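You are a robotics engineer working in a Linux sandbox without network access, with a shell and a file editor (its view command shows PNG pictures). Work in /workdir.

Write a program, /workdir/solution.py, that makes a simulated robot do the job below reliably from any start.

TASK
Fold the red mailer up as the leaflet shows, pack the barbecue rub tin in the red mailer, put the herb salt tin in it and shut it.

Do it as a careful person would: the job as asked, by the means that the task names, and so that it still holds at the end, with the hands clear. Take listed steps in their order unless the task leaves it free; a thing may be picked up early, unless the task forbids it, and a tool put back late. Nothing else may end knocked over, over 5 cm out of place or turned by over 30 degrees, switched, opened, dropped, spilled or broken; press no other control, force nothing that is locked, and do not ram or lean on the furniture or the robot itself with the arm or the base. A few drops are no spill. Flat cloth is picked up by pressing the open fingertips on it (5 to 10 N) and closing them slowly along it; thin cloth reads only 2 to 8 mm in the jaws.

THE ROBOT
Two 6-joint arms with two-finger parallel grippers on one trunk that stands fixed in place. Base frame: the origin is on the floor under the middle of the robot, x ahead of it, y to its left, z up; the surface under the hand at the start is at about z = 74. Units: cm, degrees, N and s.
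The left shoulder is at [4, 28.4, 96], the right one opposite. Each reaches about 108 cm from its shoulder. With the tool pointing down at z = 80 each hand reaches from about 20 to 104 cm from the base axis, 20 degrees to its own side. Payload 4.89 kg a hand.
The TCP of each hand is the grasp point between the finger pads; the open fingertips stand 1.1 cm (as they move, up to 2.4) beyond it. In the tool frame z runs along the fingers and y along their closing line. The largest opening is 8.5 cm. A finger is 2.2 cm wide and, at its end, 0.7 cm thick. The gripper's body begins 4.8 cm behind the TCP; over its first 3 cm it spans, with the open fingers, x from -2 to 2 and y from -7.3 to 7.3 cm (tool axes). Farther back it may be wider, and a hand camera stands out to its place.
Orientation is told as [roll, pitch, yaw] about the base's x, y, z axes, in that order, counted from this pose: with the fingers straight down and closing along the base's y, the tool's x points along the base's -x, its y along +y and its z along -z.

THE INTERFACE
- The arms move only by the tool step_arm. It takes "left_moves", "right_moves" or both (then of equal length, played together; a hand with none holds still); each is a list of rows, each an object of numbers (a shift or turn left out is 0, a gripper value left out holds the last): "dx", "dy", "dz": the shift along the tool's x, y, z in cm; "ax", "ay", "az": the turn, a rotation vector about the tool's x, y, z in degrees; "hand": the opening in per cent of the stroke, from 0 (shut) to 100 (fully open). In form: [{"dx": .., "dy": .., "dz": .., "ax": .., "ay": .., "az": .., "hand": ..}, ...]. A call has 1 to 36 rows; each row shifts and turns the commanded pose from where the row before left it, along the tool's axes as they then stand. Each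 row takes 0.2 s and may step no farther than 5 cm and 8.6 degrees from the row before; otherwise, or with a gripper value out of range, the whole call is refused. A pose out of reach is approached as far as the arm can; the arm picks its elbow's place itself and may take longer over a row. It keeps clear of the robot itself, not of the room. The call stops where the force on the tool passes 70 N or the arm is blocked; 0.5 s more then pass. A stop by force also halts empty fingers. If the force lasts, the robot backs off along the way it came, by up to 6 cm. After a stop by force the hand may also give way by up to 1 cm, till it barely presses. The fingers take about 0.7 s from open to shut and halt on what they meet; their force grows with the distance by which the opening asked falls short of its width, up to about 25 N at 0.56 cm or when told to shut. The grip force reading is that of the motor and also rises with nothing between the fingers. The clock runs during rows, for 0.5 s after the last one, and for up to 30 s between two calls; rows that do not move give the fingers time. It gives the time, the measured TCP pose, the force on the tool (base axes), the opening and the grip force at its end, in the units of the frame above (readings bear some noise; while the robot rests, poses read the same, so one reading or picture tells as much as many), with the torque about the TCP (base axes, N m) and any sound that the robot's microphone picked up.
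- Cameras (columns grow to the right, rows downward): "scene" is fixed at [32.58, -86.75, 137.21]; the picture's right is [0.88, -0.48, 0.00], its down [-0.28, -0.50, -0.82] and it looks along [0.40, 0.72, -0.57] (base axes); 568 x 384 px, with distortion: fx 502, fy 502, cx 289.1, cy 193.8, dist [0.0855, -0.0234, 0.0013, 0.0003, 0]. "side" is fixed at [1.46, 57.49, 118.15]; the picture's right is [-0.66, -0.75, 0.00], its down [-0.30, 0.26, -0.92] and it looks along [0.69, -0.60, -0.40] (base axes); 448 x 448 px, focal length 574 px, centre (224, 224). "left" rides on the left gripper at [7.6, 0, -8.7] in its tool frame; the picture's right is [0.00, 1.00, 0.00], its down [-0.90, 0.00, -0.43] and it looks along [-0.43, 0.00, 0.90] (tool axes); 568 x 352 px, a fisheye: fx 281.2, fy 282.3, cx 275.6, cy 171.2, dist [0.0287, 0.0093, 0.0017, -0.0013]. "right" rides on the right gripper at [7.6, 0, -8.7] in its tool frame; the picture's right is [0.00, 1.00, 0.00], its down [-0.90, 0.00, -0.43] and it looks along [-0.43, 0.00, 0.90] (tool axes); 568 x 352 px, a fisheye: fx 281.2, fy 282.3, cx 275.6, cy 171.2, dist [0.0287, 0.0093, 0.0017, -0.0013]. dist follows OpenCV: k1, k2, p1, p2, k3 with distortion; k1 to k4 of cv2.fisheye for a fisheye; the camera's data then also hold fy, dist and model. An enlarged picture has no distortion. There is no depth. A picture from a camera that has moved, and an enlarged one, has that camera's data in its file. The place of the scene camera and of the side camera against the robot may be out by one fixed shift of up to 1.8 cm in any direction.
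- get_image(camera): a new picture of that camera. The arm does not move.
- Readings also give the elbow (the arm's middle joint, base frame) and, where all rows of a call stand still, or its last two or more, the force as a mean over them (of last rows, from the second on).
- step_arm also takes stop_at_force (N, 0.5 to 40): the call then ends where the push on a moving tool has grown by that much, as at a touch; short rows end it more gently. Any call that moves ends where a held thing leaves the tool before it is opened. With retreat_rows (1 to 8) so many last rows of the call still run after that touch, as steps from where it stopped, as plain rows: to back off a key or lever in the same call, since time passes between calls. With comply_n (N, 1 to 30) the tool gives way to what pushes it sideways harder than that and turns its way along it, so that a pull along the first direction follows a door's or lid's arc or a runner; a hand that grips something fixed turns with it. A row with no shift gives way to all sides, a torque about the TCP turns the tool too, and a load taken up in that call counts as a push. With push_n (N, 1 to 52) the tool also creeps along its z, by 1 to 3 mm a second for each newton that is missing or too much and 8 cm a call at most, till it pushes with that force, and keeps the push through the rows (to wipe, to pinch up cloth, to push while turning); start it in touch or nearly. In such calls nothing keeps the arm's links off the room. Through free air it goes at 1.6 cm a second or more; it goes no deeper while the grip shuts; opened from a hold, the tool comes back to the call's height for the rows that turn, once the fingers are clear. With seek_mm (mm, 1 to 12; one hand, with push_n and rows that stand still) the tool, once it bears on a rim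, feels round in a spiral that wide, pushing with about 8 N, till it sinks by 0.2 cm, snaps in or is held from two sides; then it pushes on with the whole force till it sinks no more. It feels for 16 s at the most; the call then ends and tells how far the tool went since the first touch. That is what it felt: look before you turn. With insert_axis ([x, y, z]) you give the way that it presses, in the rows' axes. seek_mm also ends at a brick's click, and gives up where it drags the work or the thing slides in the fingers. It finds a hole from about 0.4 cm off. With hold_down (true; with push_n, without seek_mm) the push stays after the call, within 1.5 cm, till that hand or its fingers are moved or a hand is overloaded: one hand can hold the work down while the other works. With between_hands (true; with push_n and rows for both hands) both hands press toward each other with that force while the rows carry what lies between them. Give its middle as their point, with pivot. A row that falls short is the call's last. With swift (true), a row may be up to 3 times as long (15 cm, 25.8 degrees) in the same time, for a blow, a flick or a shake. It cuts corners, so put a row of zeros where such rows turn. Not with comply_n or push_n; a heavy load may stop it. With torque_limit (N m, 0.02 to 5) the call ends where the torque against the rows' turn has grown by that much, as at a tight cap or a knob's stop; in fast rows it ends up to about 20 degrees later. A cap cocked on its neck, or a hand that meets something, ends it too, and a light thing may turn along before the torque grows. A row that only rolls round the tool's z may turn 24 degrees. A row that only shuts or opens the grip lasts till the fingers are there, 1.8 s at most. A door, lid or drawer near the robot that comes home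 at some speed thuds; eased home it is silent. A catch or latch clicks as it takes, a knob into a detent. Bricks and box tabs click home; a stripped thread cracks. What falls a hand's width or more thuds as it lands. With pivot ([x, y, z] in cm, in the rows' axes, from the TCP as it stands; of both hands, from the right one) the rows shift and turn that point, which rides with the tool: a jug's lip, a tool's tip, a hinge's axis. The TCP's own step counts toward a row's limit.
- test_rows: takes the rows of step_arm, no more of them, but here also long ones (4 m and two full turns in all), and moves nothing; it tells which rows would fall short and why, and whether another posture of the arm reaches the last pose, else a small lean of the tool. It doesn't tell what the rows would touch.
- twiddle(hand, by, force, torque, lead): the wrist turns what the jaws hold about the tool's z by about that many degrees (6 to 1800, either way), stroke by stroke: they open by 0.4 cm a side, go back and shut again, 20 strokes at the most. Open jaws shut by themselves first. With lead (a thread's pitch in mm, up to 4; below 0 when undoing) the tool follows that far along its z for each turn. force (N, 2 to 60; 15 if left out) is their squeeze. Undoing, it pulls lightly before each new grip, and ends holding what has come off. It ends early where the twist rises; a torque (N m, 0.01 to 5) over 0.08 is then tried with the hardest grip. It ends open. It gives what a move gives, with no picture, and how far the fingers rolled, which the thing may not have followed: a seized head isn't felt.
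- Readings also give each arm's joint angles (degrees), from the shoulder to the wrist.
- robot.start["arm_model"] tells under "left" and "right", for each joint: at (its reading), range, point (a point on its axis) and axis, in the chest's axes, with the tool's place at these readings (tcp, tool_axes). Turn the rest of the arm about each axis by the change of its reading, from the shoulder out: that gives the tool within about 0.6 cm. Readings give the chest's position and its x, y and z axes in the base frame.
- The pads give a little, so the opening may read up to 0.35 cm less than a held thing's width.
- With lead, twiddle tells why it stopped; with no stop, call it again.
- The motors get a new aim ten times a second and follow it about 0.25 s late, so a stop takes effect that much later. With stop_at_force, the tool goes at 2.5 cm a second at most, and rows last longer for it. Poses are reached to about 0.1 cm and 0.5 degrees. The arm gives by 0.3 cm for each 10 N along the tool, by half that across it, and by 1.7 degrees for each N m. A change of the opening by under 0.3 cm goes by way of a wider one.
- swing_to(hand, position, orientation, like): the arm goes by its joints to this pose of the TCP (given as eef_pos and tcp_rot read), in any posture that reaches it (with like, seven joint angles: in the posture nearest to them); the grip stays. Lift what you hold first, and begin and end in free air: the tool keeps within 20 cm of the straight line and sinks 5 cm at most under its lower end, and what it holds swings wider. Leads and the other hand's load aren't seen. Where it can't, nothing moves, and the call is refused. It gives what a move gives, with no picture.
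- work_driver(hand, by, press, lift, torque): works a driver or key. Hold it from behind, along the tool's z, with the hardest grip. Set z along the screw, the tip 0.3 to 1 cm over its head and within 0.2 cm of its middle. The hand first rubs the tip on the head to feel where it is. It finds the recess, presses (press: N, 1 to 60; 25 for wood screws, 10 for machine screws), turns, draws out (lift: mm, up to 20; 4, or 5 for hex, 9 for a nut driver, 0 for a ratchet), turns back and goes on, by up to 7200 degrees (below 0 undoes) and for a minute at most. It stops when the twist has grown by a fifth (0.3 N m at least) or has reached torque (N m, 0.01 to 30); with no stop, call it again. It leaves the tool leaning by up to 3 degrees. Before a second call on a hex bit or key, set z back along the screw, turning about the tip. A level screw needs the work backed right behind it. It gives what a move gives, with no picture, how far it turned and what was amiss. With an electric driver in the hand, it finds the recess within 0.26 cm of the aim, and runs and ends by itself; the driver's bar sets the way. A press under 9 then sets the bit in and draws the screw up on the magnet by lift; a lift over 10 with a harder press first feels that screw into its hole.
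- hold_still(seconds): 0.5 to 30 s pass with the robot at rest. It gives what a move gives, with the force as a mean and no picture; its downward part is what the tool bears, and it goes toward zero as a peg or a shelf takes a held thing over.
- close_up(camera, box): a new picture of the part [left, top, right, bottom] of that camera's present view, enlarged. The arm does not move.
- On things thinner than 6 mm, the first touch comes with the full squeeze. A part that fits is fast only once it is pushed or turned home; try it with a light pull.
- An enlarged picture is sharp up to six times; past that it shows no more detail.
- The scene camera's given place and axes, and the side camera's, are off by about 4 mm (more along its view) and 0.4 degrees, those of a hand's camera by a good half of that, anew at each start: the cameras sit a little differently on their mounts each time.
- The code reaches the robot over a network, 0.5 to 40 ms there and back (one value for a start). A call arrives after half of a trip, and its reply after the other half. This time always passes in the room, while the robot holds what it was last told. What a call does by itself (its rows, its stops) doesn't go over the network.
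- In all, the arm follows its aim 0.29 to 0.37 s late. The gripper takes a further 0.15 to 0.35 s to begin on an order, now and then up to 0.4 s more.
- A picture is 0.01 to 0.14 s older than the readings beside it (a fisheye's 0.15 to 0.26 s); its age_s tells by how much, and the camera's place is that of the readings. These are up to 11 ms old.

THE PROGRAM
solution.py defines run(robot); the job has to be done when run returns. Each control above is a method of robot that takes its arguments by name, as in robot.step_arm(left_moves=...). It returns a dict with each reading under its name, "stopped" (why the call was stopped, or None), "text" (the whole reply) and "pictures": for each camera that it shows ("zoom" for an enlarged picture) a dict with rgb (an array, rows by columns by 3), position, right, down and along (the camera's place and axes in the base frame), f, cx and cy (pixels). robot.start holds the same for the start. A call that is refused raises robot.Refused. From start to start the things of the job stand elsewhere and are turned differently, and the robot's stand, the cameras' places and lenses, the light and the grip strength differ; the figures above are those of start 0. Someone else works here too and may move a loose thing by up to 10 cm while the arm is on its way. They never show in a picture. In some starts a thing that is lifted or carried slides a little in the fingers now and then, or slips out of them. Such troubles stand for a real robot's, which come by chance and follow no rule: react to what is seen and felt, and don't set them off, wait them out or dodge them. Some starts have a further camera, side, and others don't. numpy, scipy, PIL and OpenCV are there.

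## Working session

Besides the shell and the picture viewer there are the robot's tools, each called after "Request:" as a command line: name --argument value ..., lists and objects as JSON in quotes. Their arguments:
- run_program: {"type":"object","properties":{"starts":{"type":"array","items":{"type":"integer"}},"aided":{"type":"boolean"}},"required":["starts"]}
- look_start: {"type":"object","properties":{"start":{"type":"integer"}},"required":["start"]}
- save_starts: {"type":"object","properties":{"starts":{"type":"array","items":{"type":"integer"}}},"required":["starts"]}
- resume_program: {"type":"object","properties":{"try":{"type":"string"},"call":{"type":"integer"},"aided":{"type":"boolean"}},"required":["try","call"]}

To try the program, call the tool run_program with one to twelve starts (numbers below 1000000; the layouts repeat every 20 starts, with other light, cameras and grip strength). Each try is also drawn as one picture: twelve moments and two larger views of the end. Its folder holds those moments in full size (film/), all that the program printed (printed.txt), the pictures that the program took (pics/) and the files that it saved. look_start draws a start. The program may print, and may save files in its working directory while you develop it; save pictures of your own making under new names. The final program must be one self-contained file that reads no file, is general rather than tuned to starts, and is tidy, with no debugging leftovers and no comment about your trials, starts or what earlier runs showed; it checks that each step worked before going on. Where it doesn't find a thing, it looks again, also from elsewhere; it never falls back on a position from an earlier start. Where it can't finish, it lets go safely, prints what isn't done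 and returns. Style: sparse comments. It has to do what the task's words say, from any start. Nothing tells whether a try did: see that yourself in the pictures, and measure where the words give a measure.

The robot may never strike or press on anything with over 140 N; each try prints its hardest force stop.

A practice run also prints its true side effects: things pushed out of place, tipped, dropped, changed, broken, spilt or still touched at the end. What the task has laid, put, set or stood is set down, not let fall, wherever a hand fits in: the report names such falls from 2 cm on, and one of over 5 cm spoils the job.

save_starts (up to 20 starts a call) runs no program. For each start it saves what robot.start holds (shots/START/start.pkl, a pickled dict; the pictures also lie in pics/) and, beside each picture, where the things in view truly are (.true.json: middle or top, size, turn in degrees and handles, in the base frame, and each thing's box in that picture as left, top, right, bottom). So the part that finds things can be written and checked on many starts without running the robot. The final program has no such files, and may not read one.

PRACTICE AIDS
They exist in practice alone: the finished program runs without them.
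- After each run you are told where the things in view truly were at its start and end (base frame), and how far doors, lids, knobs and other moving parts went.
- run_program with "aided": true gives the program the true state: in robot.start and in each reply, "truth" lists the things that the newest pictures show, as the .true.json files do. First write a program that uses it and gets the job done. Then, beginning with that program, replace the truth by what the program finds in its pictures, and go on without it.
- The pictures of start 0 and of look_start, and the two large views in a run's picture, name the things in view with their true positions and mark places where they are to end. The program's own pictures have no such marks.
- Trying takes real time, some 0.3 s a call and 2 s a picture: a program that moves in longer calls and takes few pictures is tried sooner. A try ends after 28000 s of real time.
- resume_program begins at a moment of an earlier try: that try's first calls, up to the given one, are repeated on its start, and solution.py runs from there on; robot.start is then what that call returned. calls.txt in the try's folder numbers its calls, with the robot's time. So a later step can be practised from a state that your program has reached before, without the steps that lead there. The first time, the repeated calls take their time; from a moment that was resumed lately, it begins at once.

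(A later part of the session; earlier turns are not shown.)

View /workdir/runs/053_start86/film.png

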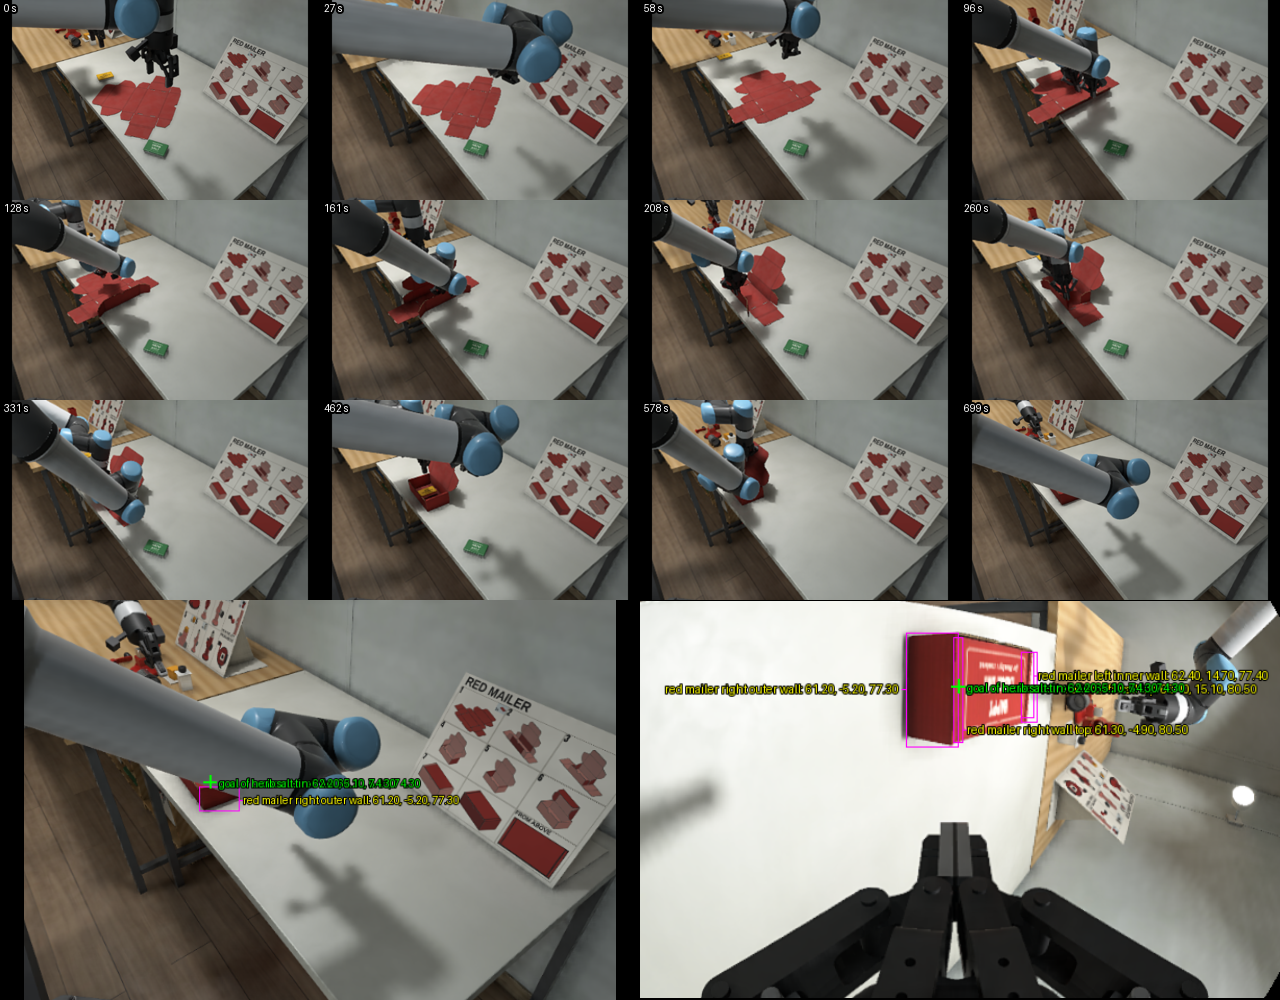

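Request:
run_program --starts '[23000,24006,25002,26004,27005,28007,29009,30010,31012,32015,33016,34018]'

```text
start 23000: the program ran to its end; ended at 681 s after 334 calls; force stops 0; side effects: none; picture: runs/054_start23000/film.png
truly, at the start (base frame, cm): red mailer middle [63.5, -1.7, 74.1], turned 67.0 degrees; barbecue rub tin middle [73.7, 25.8, 74.9], turned 17.0 degrees; red mailer inside top [63.1, -1.6, 74.3], turned 67.0 degrees; herb salt tin middle [64.8, -34.4, 74.9], turned 94.0 degrees; red mailer right back ear middle [60.3, 13.2, 74.1], turned to 0.0 degrees (shut 90.0, open 0.0); red mailer right inner wall middle [71.4, 17.1, 74.1], turned to 0.0 degrees (shut 90.0, open 0.0); red mailer right wall top middle [70.1, 13.9, 74.1], turned to 0.0 degrees (shut 90.0, open 0.0); red mailer right lid wing middle [51.9, 15.7, 74.1], turned to 0.0 degrees (shut 90.0, open 0.0); red mailer right outer wall middle [68.7, 10.7, 74.1], turned to -0.0 degrees (shut 90.0, open 0.0); red mailer left inner wall middle [55.5, -20.5, 74.1], turned to 0.0 degrees (shut 90.0, open 0.0); red mailer left front ear middle [66.6, -16.6, 74.1], turned to -0.0 degrees (shut 90.0, open 0.0); red mailer left wall top middle [56.9, -17.4, 74.1], turned to 0.0 degrees (shut 90.0, open 0.0); red mailer left outer wall middle [58.2, -14.2, 74.1], turned to -0.0 degrees (shut 90.0, open 0.0); red mailer right front ear middle [76.3, 6.4, 74.1], turned to -0.0 degrees (shut 90.0, open 0.0); mailer leaflet middle [99.1, -33.7, 87.3], turned -85.0 degrees; red mailer back wall middle [55.3, 1.7, 74.1], turned to -0.0 degrees (shut 90.0, open 0.0)
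truly, at the end (base frame, cm): red mailer middle [57.4, -0.8, 74.1], turned -88.0 degrees; barbecue rub tin middle [56.9, 4.2, 75.2], turned 2.0 degrees; red mailer inside top [57.8, -0.8, 74.3], turned -88.0 degrees; herb salt tin middle [57.4, -3.5, 75.2], turned -178.0 degrees; red mailer left wall top middle [57.1, 9.3, 80.5], turned to 81.4 degrees (shut 90.0, open 0.0); red mailer right wall top middle [57.7, -10.8, 80.5], turned to 81.8 degrees (shut 90.0, open 0.0); red mailer left outer wall middle [57.1, 9.6, 77.3], turned to 89.6 degrees (shut 90.0, open 0.0); red mailer left back ear middle [60.2, 9.3, 77.1], turned to 89.5 degrees (shut 90.0, open 0.0); red mailer left lid wing middle [57.2, 8.5, 78.0], turned to 89.0 degrees (shut 90.0, open 0.0); red mailer right outer wall middle [57.7, -11.1, 77.3], turned to 89.6 degrees (shut 90.0, open 0.0); red mailer left inner wall middle [57.1, 8.9, 77.5], turned to 97.9 degrees (shut 90.0, open 0.0); red mailer right back ear middle [60.8, -10.7, 77.1], turned to 89.5 degrees (shut 90.0, open 0.0); red mailer right lid wing middle [57.7, -10.0, 78.0], turned to 89.0 degrees (shut 90.0, open 0.0); red mailer right inner wall middle [57.7, -10.4, 77.4], turned to 97.5 degrees (shut 90.0, open 0.0); red mailer left front ear middle [53.9, 9.1, 77.2], turned to 89.5 degrees (shut 90.0, open 0.0); red mailer right front ear middle [54.5, -10.9, 77.2], turned to 89.5 degrees (shut 90.0, open 0.0)
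truly, parts that move: red mailer right back ear turns from 90 (shut) to 0 (open) degrees: 0 at the start, -21.2 to 151.4 on the way, 89.5 at the end; red mailer right inner wall turns from 90 (shut) to 0 (open) degrees: 0 at the start, 0 to 106 on the way, 97.5 at the end; red mailer right wall top turns from 90 (shut) to 0 (open) degrees: 0 at the start, 0 to 99.5 on the way, 81.8 at the end; red mailer right lid wing turns from 90 (shut) to 0 (open) degrees: 0 at the start, -0.3 to 147.8 on the way, 89 at the end; red mailer right outer wall turns from 90 (shut) to 0 (open) degrees: -0 at the start, -0.1 to 90.4 on the way, 89.6 at the end; red mailer left inner wall turns from 90 (shut) to 0 (open) degrees: 0 at the start, 0 to 109.6 on the way, 97.9 at the end; red mailer left front ear turns from 90 (shut) to 0 (open) degrees: -0 at the start, -43.3 to 153.2 on the way, 89.5 at the end; red mailer left wall top turns from 90 (shut) to 0 (open) degrees: 0 at the start, 0 to 99.1 on the way, 81.4 at the end
Both tins are packed and the mailer is shut.

start 24006: the program ran to its end; ended at 629 s after 305 calls; force stops 0; side effects: none; picture: runs/054_start24006/film.png
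truly, at the start (base frame, cm): red mailer middle [76.0, -17.8, 74.1], turned 38.0 degrees; barbecue rub tin middle [67.6, 15.7, 74.9], turned 169.0 degrees; red mailer inside top [75.8, -17.5, 74.3], turned 38.0 degrees; herb salt tin middle [60.1, -42.5, 74.9], turned -59.0 degrees; red mailer tuck flap middle [60.3, 2.6, 74.1], turned to -0.0 degrees (shut 90.0, open 0.0); red mailer lid middle [65.4, -4.0, 74.1], turned to -0.0 degrees (shut 90.0, open 0.0); red mailer left inner wall middle [59.8, -30.3, 74.1], turned to 0.0 degrees (shut 90.0, open 0.0); red mailer left wall top middle [62.6, -28.2, 74.1], turned to 0.0 degrees (shut 90.0, open 0.0); red mailer right lid wing middle [74.5, 3.1, 74.1], turned to 0.0 degrees (shut 90.0, open 0.0); red mailer left lid wing middle [56.2, -11.0, 74.1], turned to 0.0 degrees (shut 90.0, open 0.0); red mailer left outer wall middle [65.3, -26.1, 74.1], turned to -0.0 degrees (shut 90.0, open 0.0); red mailer left back ear middle [60.8, -18.6, 74.1], turned to 0.0 degrees (shut 90.0, open 0.0); red mailer left front ear middle [71.4, -32.3, 74.1], turned to -0.0 degrees (shut 90.0, open 0.0); red mailer back wall middle [70.6, -10.8, 74.1], turned to -0.0 degrees (shut 90.0, open 0.0); red mailer right back ear middle [80.6, -3.3, 74.1], turned to 0.0 degrees (shut 90.0, open 0.0); red mailer front wall middle [81.4, -24.8, 74.1], turned to 0.0 degrees (shut 90.0, open 0.0)
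truly, at the end (base frame, cm): red mailer middle [63.1, -0.1, 74.1], turned -95.0 degrees; barbecue rub tin middle [63.2, 5.1, 75.2], turned 175.0 degrees; red mailer inside top [63.5, -0.2, 74.3], turned -95.0 degrees; herb salt tin middle [62.7, -2.5, 75.2], turned -5.0 degrees; red mailer left wall top middle [63.9, 9.8, 80.5], turned to 87.1 degrees (shut 90.0, open 0.0); red mailer right wall top middle [62.3, -10.1, 80.4], turned to 90.6 degrees (shut 90.0, open 0.0); red mailer left outer wall middle [64.0, 10.2, 77.3], turned to 89.6 degrees (shut 90.0, open 0.0); red mailer left lid wing middle [63.9, 9.1, 78.0], turned to 89.0 degrees (shut 90.0, open 0.0); red mailer left back ear middle [67.0, 9.6, 77.1], turned to 89.5 degrees (shut 90.0, open 0.0); red mailer left inner wall middle [63.9, 9.5, 77.4], turned to 92.2 degrees (shut 90.0, open 0.0); red mailer left front ear middle [60.7, 10.1, 77.2], turned to 89.5 degrees (shut 90.0, open 0.0); red mailer right back ear middle [65.3, -10.4, 77.1], turned to 89.5 degrees (shut 90.0, open 0.0); red mailer right outer wall middle [62.2, -10.5, 77.3], turned to 89.6 degrees (shut 90.0, open 0.0); red mailer right lid wing middle [62.4, -9.4, 78.0], turned to 89.0 degrees (shut 90.0, open 0.0); red mailer right inner wall middle [62.3, -9.8, 77.3], turned to 88.8 degrees (shut 90.0, open 0.0); red mailer right front ear middle [59.1, -9.9, 77.2], turned to 89.5 degrees (shut 90.0, open 0.0)
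truly, parts that move: red mailer tuck flap turns from 90 (shut) to 0 (open) degrees: -0 at the start, -26 to 112.3 on the way, 89.5 at the end; red mailer lid turns from 90 (shut) to 0 (open) degrees: -0 at the start, -47.4 to 90.1 on the way, 90.1 at the end; red mailer left inner wall turns from 90 (shut) to 0 (open) degrees: 0 at the start, 0 to 106.7 on the way, 92.2 at the end; red mailer left wall top turns from 90 (shut) to 0 (open) degrees: 0 at the start, 0 to 99.3 on the way, 87.1 at the end; red mailer right lid wing turns from 90 (shut) to 0 (open) degrees: 0 at the start, -0.5 to 146.2 on the way, 89 at the end; red mailer left lid wing turns from 90 (shut) to 0 (open) degrees: 0 at the start, 0 to 146.6 on the way, 89 at the end; red mailer left outer wall turns from 90 (shut) to 0 (open) degrees: -0 at the start, -0.1 to 90.4 on the way, 89.6 at the end; red mailer left back ear turns from 90 (shut) to 0 (open) degrees: 0 at the start, -22.5 to 151.8 on the way, 89.5 at the end
Both tins are packed and the mailer is shut.

start 25002: the program ran to its end; ended at 395 s after 249 calls; force stops 0; side effects: none; picture: runs/054_start25002/film.png
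truly, at the start (base frame, cm): red mailer middle [51.5, 11.4, 74.1], turned -160.0 degrees; barbecue rub tin middle [57.7, 32.1, 74.9], turned -6.0 degrees; red mailer inside top [51.6, 11.0, 74.3], turned -160.0 degrees; herb salt tin middle [57.9, -33.4, 74.9], turned 23.0 degrees; red mailer left front ear middle [60.2, 23.8, 74.1], turned to -0.0 degrees (shut 90.0, open 0.0); red mailer front wall middle [48.5, 19.6, 74.1], turned to 0.0 degrees (shut 90.0, open 0.0); red mailer left outer wall middle [64.1, 16.0, 74.1], turned to -0.0 degrees (shut 90.0, open 0.0); red mailer left wall top middle [67.4, 17.2, 74.1], turned to 0.0 degrees (shut 90.0, open 0.0); red mailer left inner wall middle [70.6, 18.4, 74.1], turned to 0.0 degrees (shut 90.0, open 0.0); red mailer tuck flap middle [60.3, -12.8, 74.1], turned to -0.0 degrees (shut 90.0, open 0.0); red mailer right lid wing middle [46.6, -9.0, 74.1], turned to 0.0 degrees (shut 90.0, open 0.0); red mailer lid middle [57.4, -5.0, 74.1], turned to -0.0 degrees (shut 90.0, open 0.0); red mailer left back ear middle [66.2, 7.5, 74.1], turned to 0.0 degrees (shut 90.0, open 0.0); red mailer right front ear middle [36.7, 15.2, 74.1], turned to -0.0 degrees (shut 90.0, open 0.0); red mailer back wall middle [54.5, 3.1, 74.1], turned to -0.0 degrees (shut 90.0, open 0.0); red mailer right back ear middle [42.7, -1.0, 74.1], turned to 0.0 degrees (shut 90.0, open 0.0)
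truly, at the end (base frame, cm): red mailer middle [44.6, 3.5, 74.2], turned 168.0 degrees; barbecue rub tin middle [57.6, 44.0, 74.9], turned 0.0 degrees; red mailer inside top [44.5, 3.1, 74.3], turned 168.0 degrees; herb salt tin middle [58.0, -44.0, 74.9], turned 0.0 degrees; red mailer front wall middle [45.9, 9.2, 77.3], turned to 86.8 degrees (shut 90.0, open 0.0); red mailer right front ear middle [34.0, 12.7, 77.1], turned to -21.9 degrees (shut 90.0, open 0.0); red mailer tuck flap middle [39.2, -21.5, 75.1], turned to 20.3 degrees (shut 90.0, open 0.0); red mailer lid middle [40.9, -13.6, 74.1], turned to -0.0 degrees (shut 90.0, open 0.0); red mailer left front ear middle [58.1, 7.4, 77.1], turned to -21.9 degrees (shut 90.0, open 0.0); red mailer left lid wing middle [52.1, -16.1, 74.2], turned to 0.3 degrees (shut 90.0, open 0.0); red mailer right outer wall middle [31.4, 6.4, 74.2], turned to 0.1 degrees (shut 90.0, open 0.0); red mailer right wall top middle [28.0, 7.1, 74.2], turned to -0.0 degrees (shut 90.0, open 0.0); red mailer back wall middle [42.7, -5.1, 74.2], turned to -0.0 degrees (shut 90.0, open 0.0); red mailer right lid wing middle [29.6, -11.1, 74.2], turned to 0.4 degrees (shut 90.0, open 0.0); red mailer left back ear middle [55.0, -7.7, 74.2], turned to 0.2 degrees (shut 90.0, open 0.0); red mailer left outer wall middle [57.8, 0.6, 74.2], turned to 0.0 degrees (shut 90.0, open 0.0)
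truly, parts that move: red mailer left front ear turns from 90 (shut) to 0 (open) degrees: -0 at the start, -44.4 to -0 on the way, -21.9 at the end; red mailer front wall turns from 90 (shut) to 0 (open) degrees: 0 at the start, 0 to 150.9 on the way, 86.8 at the end; red mailer left outer wall turns from 90 (shut) to 0 (open) degrees: -0 at the start, -0 to 0.1 on the way, 0 at the end; red mailer left wall top turns from 90 (shut) to 0 (open) degrees: 0 at the start, 0 to 0 on the way, -0 at the end; red mailer left inner wall turns from 90 (shut) to 0 (open) degrees: 0 at the start, 0 to 0 on the way, -0 at the end; red mailer tuck flap turns from 90 (shut) to 0 (open) degrees: -0 at the start, -0 to 49.1 on the way, 20.3 at the end; red mailer right lid wing turns from 90 (shut) to 0 (open) degrees: 0 at the start, 0 to 0.5 on the way, 0.4 at the end; red mailer lid turns from 90 (shut) to 0 (open) degrees: -0 at the start, -0.1 to 0.1 on the way, -0 at the end
Stopped: could not raise the back wall (row 1 (row 1: the arm would meet the robot's body; short by 3.6 cm and 4.0 degrees)). Not done: raise the back wall, fold the right ears in, fold the left ears in, lock the left side wall, lock the right side wall, pack the barbecue rub tin, pack the herb salt tin, fold the left wing, fold the right wing, fold the tuck, shut the lid.

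start 26004: the program ran to its end; ended at 643 s after 311 calls; force stops 0; side effects: none; picture: runs/054_start26004/film.png
truly, at the start (base frame, cm): red mailer middle [72.6, -1.7, 74.1], turned -47.0 degrees; barbecue rub tin middle [68.1, 34.1, 74.9], turned -90.0 degrees; red mailer inside top [72.9, -1.4, 74.3], turned -47.0 degrees; herb salt tin middle [72.5, -29.3, 74.9], turned -92.0 degrees; red mailer right front ear middle [74.9, -16.8, 74.1], turned to -0.0 degrees (shut 90.0, open 0.0); red mailer front wall middle [66.2, -7.7, 74.1], turned to 0.0 degrees (shut 90.0, open 0.0); red mailer left inner wall middle [58.6, 13.2, 74.1], turned to 0.0 degrees (shut 90.0, open 0.0); red mailer left wall top middle [61.0, 10.7, 74.1], turned to 0.0 degrees (shut 90.0, open 0.0); red mailer left outer wall middle [63.4, 8.1, 74.1], turned to -0.0 degrees (shut 90.0, open 0.0); red mailer right outer wall middle [81.9, -11.6, 74.1], turned to -0.0 degrees (shut 90.0, open 0.0); red mailer right wall top middle [84.2, -14.1, 74.1], turned to 0.0 degrees (shut 90.0, open 0.0); red mailer left back ear middle [70.4, 13.3, 74.1], turned to 0.0 degrees (shut 90.0, open 0.0); red mailer right inner wall middle [86.6, -16.6, 74.1], turned to 0.0 degrees (shut 90.0, open 0.0); red mailer left front ear middle [57.7, 1.5, 74.1], turned to -0.0 degrees (shut 90.0, open 0.0); red mailer left lid wing middle [77.5, 18.7, 74.1], turned to 0.0 degrees (shut 90.0, open 0.0); red mailer right back ear middle [87.5, -4.9, 74.1], turned to 0.0 degrees (shut 90.0, open 0.0)
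truly, at the end (base frame, cm): red mailer middle [62.4, -0.3, 74.1], turned -91.0 degrees; barbecue rub tin middle [62.5, 4.8, 75.2], turned 178.0 degrees; red mailer inside top [62.8, -0.4, 74.3], turned -91.0 degrees; herb salt tin middle [62.6, -2.9, 75.2], turned 179.0 degrees; red mailer left wall top middle [62.7, 9.7, 80.5], turned to 89.6 degrees (shut 90.0, open 0.0); red mailer right wall top middle [62.2, -10.4, 80.5], turned to 87.7 degrees (shut 90.0, open 0.0); red mailer left outer wall middle [62.7, 10.0, 77.3], turned to 89.6 degrees (shut 90.0, open 0.0); red mailer left back ear middle [65.8, 9.6, 77.1], turned to 89.5 degrees (shut 90.0, open 0.0); red mailer left lid wing middle [62.7, 8.9, 77.9], turned to 89.0 degrees (shut 90.0, open 0.0); red mailer left inner wall middle [62.7, 9.3, 77.4], turned to 89.7 degrees (shut 90.0, open 0.0); red mailer right outer wall middle [62.2, -10.7, 77.3], turned to 89.6 degrees (shut 90.0, open 0.0); red mailer right back ear middle [65.3, -10.4, 77.1], turned to 89.5 degrees (shut 90.0, open 0.0); red mailer left front ear middle [59.5, 9.7, 77.2], turned to 89.5 degrees (shut 90.0, open 0.0); red mailer right lid wing middle [62.3, -9.6, 77.9], turned to 89.0 degrees (shut 90.0, open 0.0); red mailer right inner wall middle [62.2, -10.0, 77.4], turned to 91.6 degrees (shut 90.0, open 0.0); red mailer right front ear middle [59.0, -10.3, 77.2], turned to 89.5 degrees (shut 90.0, open 0.0)
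truly, parts that move: red mailer right front ear turns from 90 (shut) to 0 (open) degrees: -0 at the start, -51.6 to 152.6 on the way, 89.5 at the end; red mailer front wall turns from 90 (shut) to 0 (open) degrees: 0 at the start, 0 to 152.9 on the way, 88.5 at the end; red mailer left inner wall turns from 90 (shut) to 0 (open) degrees: 0 at the start, 0 to 107.2 on the way, 89.7 at the end; red mailer left wall top turns from 90 (shut) to 0 (open) degrees: 0 at the start, 0 to 99.3 on the way, 89.6 at the end; red mailer left outer wall turns from 90 (shut) to 0 (open) degrees: -0 at the start, -0.1 to 90.4 on the way, 89.6 at the end; red mailer right outer wall turns from 90 (shut) to 0 (open) degrees: -0 at the start, -0.1 to 90.4 on the way, 89.6 at the end; red mailer right wall top turns from 90 (shut) to 0 (open) degrees: 0 at the start, 0 to 99.3 on the way, 87.7 at the end; red mailer left back ear turns from 90 (shut) to 0 (open) degrees: 0 at the start, -20.9 to 152 on the way, 89.5 at the end
Both tins are packed and the mailer is shut.

start 27005: the program ran to its end; ended at 634 s after 313 calls; force stops 0; side effects: none; picture: runs/054_start27005/film.png
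truly, at the start (base frame, cm): red mailer middle [71.4, 11.7, 74.1], turned 177.0 degrees; barbecue rub tin middle [66.3, 34.4, 74.9], turned -145.0 degrees; red mailer inside top [71.4, 11.3, 74.3], turned 177.0 degrees; herb salt tin middle [78.6, -31.4, 74.9], turned -69.0 degrees; red mailer front wall middle [71.9, 20.5, 74.1], turned to 0.0 degrees (shut 90.0, open 0.0); red mailer right front ear middle [59.4, 21.0, 74.1], turned to -0.0 degrees (shut 90.0, open 0.0); red mailer right outer wall middle [57.9, 12.5, 74.1], turned to -0.0 degrees (shut 90.0, open 0.0); red mailer left front ear middle [84.4, 19.7, 74.1], turned to -0.0 degrees (shut 90.0, open 0.0); red mailer right wall top middle [54.4, 12.6, 74.1], turned to 0.0 degrees (shut 90.0, open 0.0); red mailer right lid wing middle [58.9, -5.1, 74.1], turned to 0.0 degrees (shut 90.0, open 0.0); red mailer right inner wall middle [51.0, 12.8, 74.1], turned to 0.0 degrees (shut 90.0, open 0.0); red mailer tuck flap middle [70.0, -14.0, 74.1], turned to -0.0 degrees (shut 90.0, open 0.0); red mailer left outer wall middle [84.9, 10.9, 74.1], turned to -0.0 degrees (shut 90.0, open 0.0); red mailer lid middle [70.4, -5.7, 74.1], turned to -0.0 degrees (shut 90.0, open 0.0); red mailer back wall middle [70.9, 2.9, 74.1], turned to -0.0 degrees (shut 90.0, open 0.0); red mailer right back ear middle [58.4, 3.7, 74.1], turned to 0.0 degrees (shut 90.0, open 0.0)
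truly, at the end (base frame, cm): red mailer middle [58.6, 0.5, 74.1], turned -92.0 degrees; barbecue rub tin middle [58.9, 5.5, 75.2], turned 173.0 degrees; red mailer inside top [59.0, 0.4, 74.3], turned -92.0 degrees; herb salt tin middle [58.8, -2.3, 75.2], turned -1.0 degrees; red mailer left wall top middle [59.0, 10.5, 80.5], turned to 88.4 degrees (shut 90.0, open 0.0); red mailer right wall top middle [58.2, -9.5, 80.5], turned to 88.7 degrees (shut 90.0, open 0.0); red mailer left outer wall middle [59.0, 10.8, 77.3], turned to 89.6 degrees (shut 90.0, open 0.0); red mailer left back ear middle [62.1, 10.3, 77.1], turned to 89.5 degrees (shut 90.0, open 0.0); red mailer left lid wing middle [59.1, 9.7, 77.9], turned to 89.0 degrees (shut 90.0, open 0.0); red mailer left inner wall middle [59.0, 10.1, 77.4], turned to 91.0 degrees (shut 90.0, open 0.0); red mailer right outer wall middle [58.1, -9.9, 77.3], turned to 89.6 degrees (shut 90.0, open 0.0); red mailer right back ear middle [61.2, -9.7, 77.1], turned to 89.5 degrees (shut 90.0, open 0.0); red mailer left front ear middle [55.8, 10.6, 77.3], turned to 89.5 degrees (shut 90.0, open 0.0); red mailer right lid wing middle [58.3, -8.8, 77.9], turned to 89.0 degrees (shut 90.0, open 0.0); red mailer right inner wall middle [58.2, -9.2, 77.4], turned to 90.6 degrees (shut 90.0, open 0.0); red mailer right front ear middle [54.9, -9.4, 77.3], turned to 89.5 degrees (shut 90.0, open 0.0)
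truly, parts that move: red mailer front wall turns from 90 (shut) to 0 (open) degrees: 0 at the start, 0 to 152.2 on the way, 87.7 at the end; red mailer right front ear turns from 90 (shut) to 0 (open) degrees: -0 at the start, -49 to 152.3 on the way, 89.5 at the end; red mailer right outer wall turns from 90 (shut) to 0 (open) degrees: -0 at the start, -0.1 to 90.4 on the way, 89.6 at the end; red mailer left front ear turns from 90 (shut) to 0 (open) degrees: -0 at the start, -49 to 152.8 on the way, 89.5 at the end; red mailer right wall top turns from 90 (shut) to 0 (open) degrees: 0 at the start, 0 to 99.3 on the way, 88.7 at the end; red mailer right lid wing turns from 90 (shut) to 0 (open) degrees: 0 at the start, 0 to 149 on the way, 89 at the end; red mailer right inner wall turns from 90 (shut) to 0 (open) degrees: 0 at the start, 0 to 110 on the way, 90.6 at the end; red mailer tuck flap turns from 90 (shut) to 0 (open) degrees: -0 at the start, -24 to 110.5 on the way, 88.9 at the end
Both tins are packed and the mailer is shut.

start 28007: the program ran to its end; ended at 700 s after 344 calls; force stops 0; side effects: none; picture: runs/054_start28007/film.png
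truly, at the start (base frame, cm): red mailer middle [61.4, 7.2, 74.1], turned 123.0 degrees; barbecue rub tin middle [87.4, 32.1, 74.9], turned 69.0 degrees; red mailer inside top [61.1, 7.0, 74.3], turned 123.0 degrees; herb salt tin middle [66.9, -26.7, 74.9], turned -6.0 degrees; red mailer right front ear middle [61.9, 22.4, 74.1], turned to -0.0 degrees (shut 90.0, open 0.0); red mailer right outer wall middle [54.1, 18.6, 74.1], turned to 0.0 degrees (shut 90.0, open 0.0); red mailer right wall top middle [52.2, 21.5, 74.1], turned to 0.0 degrees (shut 90.0, open 0.0); red mailer right inner wall middle [50.4, 24.4, 74.1], turned to 0.0 degrees (shut 90.0, open 0.0); red mailer front wall middle [68.8, 12.0, 74.1], turned to 0.0 degrees (shut 90.0, open 0.0); red mailer right back ear middle [47.4, 13.0, 74.1], turned to 0.0 degrees (shut 90.0, open 0.0); red mailer left back ear middle [60.9, -8.0, 74.1], turned to 0.0 degrees (shut 90.0, open 0.0); red mailer left lid wing middle [53.0, -11.9, 74.1], turned to 0.0 degrees (shut 90.0, open 0.0); red mailer left inner wall middle [72.5, -9.9, 74.1], turned to 0.0 degrees (shut 90.0, open 0.0); red mailer left wall top middle [70.6, -7.0, 74.1], turned to 0.0 degrees (shut 90.0, open 0.0); red mailer left outer wall middle [68.8, -4.1, 74.1], turned to -0.0 degrees (shut 90.0, open 0.0); red mailer back wall middle [54.0, 2.5, 74.1], turned to -0.0 degrees (shut 90.0, open 0.0)
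truly, at the end (base frame, cm): red mailer middle [59.1, 0.6, 74.1], turned -97.0 degrees; barbecue rub tin middle [59.7, 5.6, 75.2], turned -7.0 degrees; red mailer inside top [59.5, 0.5, 74.3], turned -97.0 degrees; herb salt tin middle [59.0, -2.2, 75.2], turned -6.0 degrees; red mailer left wall top middle [60.2, 10.5, 80.5], turned to 80.8 degrees (shut 90.0, open 0.0); red mailer right wall top middle [57.9, -9.4, 80.5], turned to 85.6 degrees (shut 90.0, open 0.0); red mailer left outer wall middle [60.3, 10.9, 77.3], turned to 89.6 degrees (shut 90.0, open 0.0); red mailer left lid wing middle [60.2, 9.8, 78.0], turned to 89.0 degrees (shut 90.0, open 0.0); red mailer left inner wall middle [60.2, 10.2, 77.5], turned to 98.4 degrees (shut 90.0, open 0.0); red mailer left back ear middle [63.3, 10.2, 77.1], turned to 89.5 degrees (shut 90.0, open 0.0); red mailer left front ear middle [57.1, 10.9, 77.2], turned to 89.5 degrees (shut 90.0, open 0.0); red mailer right back ear middle [61.0, -9.7, 77.1], turned to 89.5 degrees (shut 90.0, open 0.0); red mailer right outer wall middle [57.9, -9.7, 77.3], turned to 89.6 degrees (shut 90.0, open 0.0); red mailer right lid wing middle [58.0, -8.6, 78.0], turned to 89.0 degrees (shut 90.0, open 0.0); red mailer right inner wall middle [58.0, -9.0, 77.4], turned to 93.7 degrees (shut 90.0, open 0.0); red mailer right front ear middle [54.8, -9.0, 77.2], turned to 89.5 degrees (shut 90.0, open 0.0)
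truly, parts that move: red mailer right front ear turns from 90 (shut) to 0 (open) degrees: -0 at the start, -51.6 to 152.2 on the way, 89.5 at the end; red mailer right outer wall turns from 90 (shut) to 0 (open) degrees: 0 at the start, -0.1 to 90.4 on the way, 89.6 at the end; red mailer right wall top turns from 90 (shut) to 0 (open) degrees: 0 at the start, 0 to 99.4 on the way, 85.6 at the end; red mailer right inner wall turns from 90 (shut) to 0 (open) degrees: 0 at the start, 0 to 107.4 on the way, 93.7 at the end; red mailer front wall turns from 90 (shut) to 0 (open) degrees: 0 at the start, 0 to 152.9 on the way, 89.1 at the end; red mailer right back ear turns from 90 (shut) to 0 (open) degrees: 0 at the start, -17 to 151.2 on the way, 89.5 at the end; red mailer left back ear turns from 90 (shut) to 0 (open) degrees: 0 at the start, -17 to 151.4 on the way, 89.5 at the end; red mailer left lid wing turns from 90 (shut) to 0 (open) degrees: 0 at the start, -0.2 to 144.3 on the way, 89 at the end
Both tins are packed and the mailer is shut.

start 29009: the program ran to its end; ended at 656 s after 320 calls; force stops 0; side effects: none; picture: runs/054_start29009/film.png
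truly, at the start (base frame, cm): red mailer middle [60.4, -10.9, 74.1], turned -93.0 degrees; barbecue rub tin middle [74.8, 23.6, 74.9], turned 151.0 degrees; red mailer inside top [60.8, -10.9, 74.3], turned -93.0 degrees; herb salt tin middle [79.5, -33.0, 74.9], turned -151.0 degrees; red mailer right wall top middle [59.5, -27.9, 74.1], turned to 0.0 degrees (shut 90.0, open 0.0); red mailer right outer wall middle [59.7, -24.4, 74.1], turned to -0.0 degrees (shut 90.0, open 0.0); red mailer right inner wall middle [59.3, -31.3, 74.1], turned to 0.0 degrees (shut 90.0, open 0.0); red mailer right front ear middle [51.1, -22.9, 74.1], turned to -0.0 degrees (shut 90.0, open 0.0); red mailer right back ear middle [68.4, -23.8, 74.1], turned to 0.0 degrees (shut 90.0, open 0.0); red mailer left inner wall middle [61.5, 9.5, 74.1], turned to 0.0 degrees (shut 90.0, open 0.0); red mailer front wall middle [51.6, -10.4, 74.1], turned to 0.0 degrees (shut 90.0, open 0.0); red mailer left wall top middle [61.3, 6.1, 74.1], turned to 0.0 degrees (shut 90.0, open 0.0); red mailer back wall middle [69.2, -11.4, 74.1], turned to -0.0 degrees (shut 90.0, open 0.0); red mailer right lid wing middle [77.2, -23.4, 74.1], turned to 0.0 degrees (shut 90.0, open 0.0); red mailer left outer wall middle [61.1, 2.6, 74.1], turned to -0.0 degrees (shut 90.0, open 0.0); red mailer left back ear middle [69.7, 1.1, 74.1], turned to 0.0 degrees (shut 90.0, open 0.0)
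truly, at the end (base frame, cm): red mailer middle [60.6, 0.0, 74.1], turned -98.0 degrees; barbecue rub tin middle [61.2, 5.3, 75.2], turned 172.0 degrees; red mailer inside top [61.0, 0.0, 74.3], turned -98.0 degrees; herb salt tin middle [60.4, -2.4, 75.2], turned 172.0 degrees; red mailer left wall top middle [61.9, 10.0, 80.5], turned to 88.7 degrees (shut 90.0, open 0.0); red mailer right wall top middle [59.3, -9.9, 80.5], turned to 86.2 degrees (shut 90.0, open 0.0); red mailer left outer wall middle [62.0, 10.3, 77.3], turned to 89.6 degrees (shut 90.0, open 0.0); red mailer left lid wing middle [61.8, 9.2, 78.1], turned to 89.0 degrees (shut 90.0, open 0.0); red mailer left front ear middle [58.7, 10.4, 77.2], turned to 89.5 degrees (shut 90.0, open 0.0); red mailer left inner wall middle [61.9, 9.6, 77.4], turned to 90.7 degrees (shut 90.0, open 0.0); red mailer left back ear middle [65.0, 9.6, 77.1], turned to 89.5 degrees (shut 90.0, open 0.0); red mailer right back ear middle [62.3, -10.3, 77.1], turned to 89.5 degrees (shut 90.0, open 0.0); red mailer right outer wall middle [59.2, -10.2, 77.3], turned to 89.6 degrees (shut 90.0, open 0.0); red mailer right lid wing middle [59.4, -9.1, 78.1], turned to 89.0 degrees (shut 90.0, open 0.0); red mailer right inner wall middle [59.3, -9.5, 77.4], turned to 93.1 degrees (shut 90.0, open 0.0); red mailer right front ear middle [56.1, -9.5, 77.2], turned to 89.5 degrees (shut 90.0, open 0.0)
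truly, parts that move: red mailer right wall top turns from 90 (shut) to 0 (open) degrees: 0 at the start, 0 to 99.2 on the way, 86.2 at the end; red mailer right outer wall turns from 90 (shut) to 0 (open) degrees: -0 at the start, -0.1 to 90.4 on the way, 89.6 at the end; red mailer right inner wall turns from 90 (shut) to 0 (open) degrees: 0 at the start, 0 to 109.3 on the way, 93.1 at the end; red mailer right front ear turns from 90 (shut) to 0 (open) degrees: -0 at the start, -48.8 to 151.5 on the way, 89.5 at the end; red mailer right back ear turns from 90 (shut) to 0 (open) degrees: 0 at the start, -20.2 to 152.2 on the way, 89.5 at the end; red mailer left inner wall turns from 90 (shut) to 0 (open) degrees: 0 at the start, 0 to 109.2 on the way, 90.7 at the end; red mailer front wall turns from 90 (shut) to 0 (open) degrees: 0 at the start, 0 to 152.1 on the way, 88.8 at the end; red mailer left wall top turns from 90 (shut) to 0 (open) degrees: 0 at the start, 0 to 99.3 on the way, 88.7 at the end
Both tins are packed and the mailer is shut.

start 30010: the program ran to its end; ended at 625 s after 303 calls; force stops 0; side effects: none; picture: runs/054_start30010/film.png
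truly, at the start (base frame, cm): red mailer middle [58.4, -8.4, 74.1], turned -122.0 degrees; barbecue rub tin middle [65.7, 18.8, 74.9], turned 114.0 degrees; red mailer inside top [58.7, -8.7, 74.3], turned -122.0 degrees; herb salt tin middle [60.6, -45.6, 74.9], turned 155.0 degrees; red mailer left front ear middle [57.7, 6.7, 74.1], turned to -0.0 degrees (shut 90.0, open 0.0); red mailer left wall top middle [67.4, 6.0, 74.1], turned to 0.0 degrees (shut 90.0, open 0.0); red mailer left outer wall middle [65.5, 3.0, 74.1], turned to -0.0 degrees (shut 90.0, open 0.0); red mailer left inner wall middle [69.2, 8.9, 74.1], turned to 0.0 degrees (shut 90.0, open 0.0); red mailer front wall middle [51.0, -3.8, 74.1], turned to 0.0 degrees (shut 90.0, open 0.0); red mailer right lid wing middle [67.1, -27.5, 74.1], turned to 0.0 degrees (shut 90.0, open 0.0); red mailer left back ear middle [72.4, -2.4, 74.1], turned to 0.0 degrees (shut 90.0, open 0.0); red mailer right back ear middle [59.1, -23.6, 74.1], turned to 0.0 degrees (shut 90.0, open 0.0); red mailer right inner wall middle [47.6, -25.8, 74.1], turned to 0.0 degrees (shut 90.0, open 0.0); red mailer back wall middle [65.9, -13.1, 74.1], turned to -0.0 degrees (shut 90.0, open 0.0); red mailer right wall top middle [49.4, -22.9, 74.1], turned to 0.0 degrees (shut 90.0, open 0.0); red mailer right front ear middle [44.4, -14.5, 74.1], turned to -0.0 degrees (shut 90.0, open 0.0)
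truly, at the end (base frame, cm): red mailer middle [57.5, -0.2, 74.1], turned -91.0 degrees; barbecue rub tin middle [57.6, 4.8, 75.2], turned 177.0 degrees; red mailer inside top [57.9, -0.2, 74.3], turned -91.0 degrees; herb salt tin middle [57.8, -2.8, 75.2], turned 179.0 degrees; red mailer left wall top middle [57.7, 9.8, 80.4], turned to 93.4 degrees (shut 90.0, open 0.0); red mailer right wall top middle [57.3, -10.2, 80.5], turned to 88.2 degrees (shut 90.0, open 0.0); red mailer left outer wall middle [57.7, 10.1, 77.3], turned to 89.6 degrees (shut 90.0, open 0.0); red mailer left back ear middle [60.8, 9.7, 77.1], turned to 89.5 degrees (shut 90.0, open 0.0); red mailer left lid wing middle [57.7, 9.0, 78.0], turned to 89.0 degrees (shut 90.0, open 0.0); red mailer left inner wall middle [57.7, 9.4, 77.3], turned to 85.9 degrees (shut 90.0, open 0.0); red mailer right outer wall middle [57.3, -10.6, 77.3], turned to 89.6 degrees (shut 90.0, open 0.0); red mailer right back ear middle [60.3, -10.3, 77.1], turned to 89.5 degrees (shut 90.0, open 0.0); red mailer left front ear middle [54.5, 9.9, 77.2], turned to 89.5 degrees (shut 90.0, open 0.0); red mailer right lid wing middle [57.3, -9.5, 78.0], turned to 89.0 degrees (shut 90.0, open 0.0); red mailer right inner wall middle [57.3, -9.9, 77.4], turned to 91.1 degrees (shut 90.0, open 0.0); red mailer right front ear middle [54.0, -10.2, 77.2], turned to 89.5 degrees (shut 90.0, open 0.0)
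truly, parts that move: red mailer left front ear turns from 90 (shut) to 0 (open) degrees: -0 at the start, -32.4 to 153.4 on the way, 89.5 at the end; red mailer left wall top turns from 90 (shut) to 0 (open) degrees: 0 at the start, -0.1 to 99.2 on the way, 93.4 at the end; red mailer left outer wall turns from 90 (shut) to 0 (open) degrees: -0 at the start, -0.1 to 90.4 on the way, 89.6 at the end; red mailer left inner wall turns from 90 (shut) to 0 (open) degrees: 0 at the start, 0 to 109.3 on the way, 85.9 at the end; red mailer front wall turns from 90 (shut) to 0 (open) degrees: 0 at the start, 0 to 148.1 on the way, 88.5 at the end; red mailer right lid wing turns from 90 (shut) to 0 (open) degrees: 0 at the start, -0.1 to 148.9 on the way, 89 at the end; red mailer left back ear turns from 90 (shut) to 0 (open) degrees: 0 at the start, -23.3 to 151.2 on the way, 89.5 at the end; red mailer right back ear turns from 90 (shut) to 0 (open) degrees: 0 at the start, -23.3 to 151.6 on the way, 89.5 at the end
Both tins are packed and the mailer is shut.

start 31012: the program ran to its end; ended at 622 s after 303 calls; force stops 0; side effects: none; picture: runs/054_start31012/film.png
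truly, at the start (base frame, cm): red mailer middle [64.1, 4.4, 74.1], turned -28.0 degrees; barbecue rub tin middle [55.7, 38.9, 74.9], turned -158.0 degrees; red mailer inside top [64.3, 4.7, 74.3], turned -28.0 degrees; herb salt tin middle [64.3, -36.7, 74.9], turned 96.0 degrees; red mailer tuck flap middle [76.2, 27.1, 74.1], turned to -0.0 degrees (shut 90.0, open 0.0); red mailer left lid wing middle [62.2, 25.2, 74.1], turned to 0.0 degrees (shut 90.0, open 0.0); red mailer lid middle [72.3, 19.8, 74.1], turned to -0.0 degrees (shut 90.0, open 0.0); red mailer left back ear middle [57.2, 17.9, 74.1], turned to 0.0 degrees (shut 90.0, open 0.0); red mailer front wall middle [60.0, -3.4, 74.1], turned to 0.0 degrees (shut 90.0, open 0.0); red mailer back wall middle [68.3, 12.2, 74.1], turned to -0.0 degrees (shut 90.0, open 0.0); red mailer right front ear middle [71.1, -9.2, 74.1], turned to -0.0 degrees (shut 90.0, open 0.0); red mailer right lid wing middle [82.5, 14.4, 74.1], turned to 0.0 degrees (shut 90.0, open 0.0); red mailer left front ear middle [49.0, 2.6, 74.1], turned to -0.0 degrees (shut 90.0, open 0.0); red mailer left outer wall middle [52.2, 10.7, 74.1], turned to -0.0 degrees (shut 90.0, open 0.0); red mailer right back ear middle [79.2, 6.1, 74.1], turned to 0.0 degrees (shut 90.0, open 0.0); red mailer left wall top middle [49.1, 12.4, 74.1], turned to -0.0 degrees (shut 90.0, open 0.0)
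truly, at the end (base frame, cm): red mailer middle [58.0, -0.7, 74.1], turned -92.0 degrees; barbecue rub tin middle [58.2, 4.2, 75.2], turned 178.0 degrees; red mailer inside top [58.4, -0.7, 74.3], turned -92.0 degrees; herb salt tin middle [58.0, -3.3, 75.2], turned 178.0 degrees; red mailer left wall top middle [58.4, 9.3, 80.5], turned to 84.1 degrees (shut 90.0, open 0.0); red mailer right wall top middle [57.7, -10.7, 80.5], turned to 87.8 degrees (shut 90.0, open 0.0); red mailer left outer wall middle [58.4, 9.7, 77.3], turned to 89.6 degrees (shut 90.0, open 0.0); red mailer left back ear middle [61.4, 9.2, 77.1], turned to 89.5 degrees (shut 90.0, open 0.0); red mailer left lid wing middle [58.4, 8.6, 78.0], turned to 89.0 degrees (shut 90.0, open 0.0); red mailer left inner wall middle [58.4, 9.0, 77.4], turned to 95.2 degrees (shut 90.0, open 0.0); red mailer right outer wall middle [57.7, -11.0, 77.3], turned to 89.6 degrees (shut 90.0, open 0.0); red mailer right back ear middle [60.8, -10.8, 77.1], turned to 89.5 degrees (shut 90.0, open 0.0); red mailer left front ear middle [55.1, 9.4, 77.2], turned to 89.5 degrees (shut 90.0, open 0.0); red mailer right lid wing middle [57.8, -9.9, 78.0], turned to 89.0 degrees (shut 90.0, open 0.0); red mailer right inner wall middle [57.7, -10.3, 77.4], turned to 91.6 degrees (shut 90.0, open 0.0); red mailer right front ear middle [54.5, -10.6, 77.2], turned to 89.5 degrees (shut 90.0, open 0.0)
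truly, parts that move: red mailer tuck flap turns from 90 (shut) to 0 (open) degrees: -0 at the start, -23.7 to 109.9 on the way, 89.6 at the end; red mailer left lid wing turns from 90 (shut) to 0 (open) degrees: 0 at the start, 0 to 146.5 on the way, 89 at the end; red mailer lid turns from 90 (shut) to 0 (open) degrees: -0 at the start, -47.8 to 90 on the way, 90 at the end; red mailer left back ear turns from 90 (shut) to 0 (open) degrees: 0 at the start, -17.7 to 151.5 on the way, 89.5 at the end; red mailer front wall turns from 90 (shut) to 0 (open) degrees: 0 at the start, 0 to 152 on the way, 88.3 at the end; red mailer back wall turns from 90 (shut) to 0 (open) degrees: -0 at the start, -0.1 to 142.8 on the way, 91.2 at the end; red mailer right front ear turns from 90 (shut) to 0 (open) degrees: -0 at the start, -48.5 to 152 on the way, 89.5 at the end; red mailer right lid wing turns from 90 (shut) to 0 (open) degrees: 0 at the start, -0.3 to 149.2 on the way, 89 at the end
Both tins are packed and the mailer is shut.

start 32015: the program ran to its end; ended at 745 s after 350 calls; force stops 0; side effects: none; picture: runs/054_start32015/film.png
truly, at the start (base frame, cm): red mailer middle [57.6, 13.2, 74.1], turned -52.0 degrees; barbecue rub tin middle [72.4, 50.3, 74.9], turned 1.0 degrees; red mailer inside top [57.9, 13.5, 74.3], turned -52.0 degrees; herb salt tin middle [66.0, -36.6, 74.9], turned -179.0 degrees; red mailer right front ear middle [58.5, -1.9, 74.1], turned to -0.0 degrees (shut 90.0, open 0.0); red mailer right inner wall middle [70.2, -2.8, 74.1], turned to 0.0 degrees (shut 90.0, open 0.0); red mailer right wall top middle [68.1, -0.1, 74.1], turned to 0.0 degrees (shut 90.0, open 0.0); red mailer left back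 ear middle [56.7, 28.4, 74.1], turned to 0.0 degrees (shut 90.0, open 0.0); red mailer left wall top middle [47.1, 26.6, 74.1], turned to 0.0 degrees (shut 90.0, open 0.0); red mailer right outer wall middle [65.9, 2.6, 74.1], turned to -0.0 degrees (shut 90.0, open 0.0); red mailer left inner wall middle [45.0, 29.3, 74.1], turned to 0.0 degrees (shut 90.0, open 0.0); red mailer left outer wall middle [49.2, 23.8, 74.1], turned to -0.0 degrees (shut 90.0, open 0.0); red mailer left lid wing middle [64.2, 33.1, 74.1], turned to 0.0 degrees (shut 90.0, open 0.0); red mailer front wall middle [50.7, 7.8, 74.1], turned to 0.0 degrees (shut 90.0, open 0.0); red mailer left front ear middle [43.0, 17.7, 74.1], turned to -0.0 degrees (shut 90.0, open 0.0); red mailer back wall middle [64.5, 18.7, 74.1], turned to -0.0 degrees (shut 90.0, open 0.0)
truly, at the end (base frame, cm): red mailer middle [55.7, -0.6, 74.1], turned -91.0 degrees; barbecue rub tin middle [55.6, 4.3, 75.2], turned -1.0 degrees; red mailer inside top [56.1, -0.6, 74.3], turned -91.0 degrees; herb salt tin middle [55.5, -3.0, 75.2], turned 179.0 degrees; red mailer left wall top middle [56.0, 9.4, 80.4], turned to 90.9 degrees (shut 90.0, open 0.0); red mailer right wall top middle [55.5, -10.6, 80.5], turned to 87.7 degrees (shut 90.0, open 0.0); red mailer left outer wall middle [56.0, 9.7, 77.3], turned to 89.6 degrees (shut 90.0, open 0.0); red mailer left back ear middle [59.0, 9.3, 77.1], turned to 89.5 degrees (shut 90.0, open 0.0); red mailer right outer wall middle [55.5, -11.0, 77.3], turned to 89.6 degrees (shut 90.0, open 0.0); red mailer left lid wing middle [56.0, 8.6, 78.1], turned to 89.0 degrees (shut 90.0, open 0.0); red mailer right back ear middle [58.6, -10.7, 77.1], turned to 89.5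 degrees (shut 90.0, open 0.0); red mailer left inner wall middle [56.0, 9.0, 77.3], turned to 88.4 degrees (shut 90.0, open 0.0); red mailer right lid wing middle [55.5, -9.8, 78.1], turned to 89.0 degrees (shut 90.0, open 0.0); red mailer right inner wall middle [55.5, -10.2, 77.4], turned to 91.7 degrees (shut 90.0, open 0.0); red mailer left front ear middle [52.8, 9.5, 77.2], turned to 89.5 degrees (shut 90.0, open 0.0); red mailer right front ear middle [52.3, -10.5, 77.2], turned to 89.5 degrees (shut 90.0, open 0.0)
truly, parts that move: red mailer right front ear turns from 90 (shut) to 0 (open) degrees: -0 at the start, -47.2 to 153.2 on the way, 89.5 at the end; red mailer right inner wall turns from 90 (shut) to 0 (open) degrees: 0 at the start, -0.1 to 110 on the way, 91.7 at the end; red mailer right wall top turns from 90 (shut) to 0 (open) degrees: 0 at the start, -0.1 to 99.3 on the way, 87.7 at the end; red mailer left back ear turns from 90 (shut) to 0 (open) degrees: 0 at the start, -18 to 151.2 on the way, 89.5 at the end; red mailer left wall top turns from 90 (shut) to 0 (open) degrees: 0 at the start, 0 to 99.2 on the way, 90.9 at the end; red mailer right outer wall turns from 90 (shut) to 0 (open) degrees: -0 at the start, -0.1 to 90.4 on the way, 89.6 at the end; red mailer left inner wall turns from 90 (shut) to 0 (open) degrees: 0 at the start, 0 to 108.1 on the way, 88.4 at the end; red mailer left outer wall turns from 90 (shut) to 0 (open) degrees: -0 at the start, -0.1 to 90.4 on the way, 89.6 at the end
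Both tins are packed and the mailer is shut.

start 33016: the program ran to its end; ended at 638 s after 312 calls; force stops 0; side effects: none; picture: runs/054_start33016/film.png
truly, at the start (base frame, cm): red mailer middle [61.2, -2.6, 74.1], turned -12.0 degrees; barbecue rub tin middle [54.3, 35.2, 74.9], turned -110.0 degrees; red mailer inside top [61.3, -2.2, 74.3], turned -12.0 degrees; herb salt tin middle [48.7, -37.8, 74.9], turned -135.0 degrees; red mailer left lid wing middle [53.7, 17.0, 74.1], turned to 0.0 degrees (shut 90.0, open 0.0); red mailer lid middle [65.0, 14.5, 74.1], turned to -0.0 degrees (shut 90.0, open 0.0); red mailer tuck flap middle [66.8, 22.6, 74.1], turned to -0.0 degrees (shut 90.0, open 0.0); red mailer left back ear middle [50.9, 8.6, 74.1], turned to 0.0 degrees (shut 90.0, open 0.0); red mailer back wall middle [63.1, 6.1, 74.1], turned to -0.0 degrees (shut 90.0, open 0.0); red mailer front wall middle [59.3, -11.1, 74.1], turned to 0.0 degrees (shut 90.0, open 0.0); red mailer left front ear middle [47.1, -8.3, 74.1], turned to -0.0 degrees (shut 90.0, open 0.0); red mailer right lid wing middle [76.2, 12.0, 74.1], turned to 0.0 degrees (shut 90.0, open 0.0); red mailer left outer wall middle [48.0, 0.4, 74.1], turned to -0.0 degrees (shut 90.0, open 0.0); red mailer left wall top middle [44.6, 1.1, 74.1], turned to 0.0 degrees (shut 90.0, open 0.0); red mailer right back ear middle [75.3, 3.2, 74.1], turned to 0.0 degrees (shut 90.0, open 0.0); red mailer left inner wall middle [41.3, 1.9, 74.1], turned to 0.0 degrees (shut 90.0, open 0.0)
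truly, at the end (base frame, cm): red mailer middle [58.3, -0.5, 74.1], turned -90.0 degrees; barbecue rub tin middle [58.1, 4.6, 75.2], turned 179.0 degrees; red mailer inside top [58.7, -0.5, 74.3], turned -90.0 degrees; herb salt tin middle [58.9, -3.0, 75.2], turned -180.0 degrees; red mailer left wall top middle [58.3, 9.6, 80.4], turned to 91.0 degrees (shut 90.0, open 0.0); red mailer right wall top middle [58.3, -10.5, 80.5], turned to 87.0 degrees (shut 90.0, open 0.0); red mailer left outer wall middle [58.3, 9.9, 77.3], turned to 89.6 degrees (shut 90.0, open 0.0); red mailer right outer wall middle [58.3, -10.8, 77.3], turned to 89.6 degrees (shut 90.0, open 0.0); red mailer left back ear middle [61.4, 9.5, 77.1], turned to 89.5 degrees (shut 90.0, open 0.0); red mailer right back ear middle [61.4, -10.5, 77.1], turned to 89.5 degrees (shut 90.0, open 0.0); red mailer left lid wing middle [58.4, 8.8, 78.0], turned to 89.0 degrees (shut 90.0, open 0.0); red mailer left inner wall middle [58.3, 9.2, 77.3], turned to 88.4 degrees (shut 90.0, open 0.0); red mailer right lid wing middle [58.4, -9.7, 78.0], turned to 89.0 degrees (shut 90.0, open 0.0); red mailer right inner wall middle [58.3, -10.1, 77.4], turned to 92.3 degrees (shut 90.0, open 0.0); red mailer left front ear middle [55.1, 9.6, 77.2], turned to 89.5 degrees (shut 90.0, open 0.0); red mailer right front ear middle [55.1, -10.5, 77.2], turned to 89.5 degrees (shut 90.0, open 0.0)
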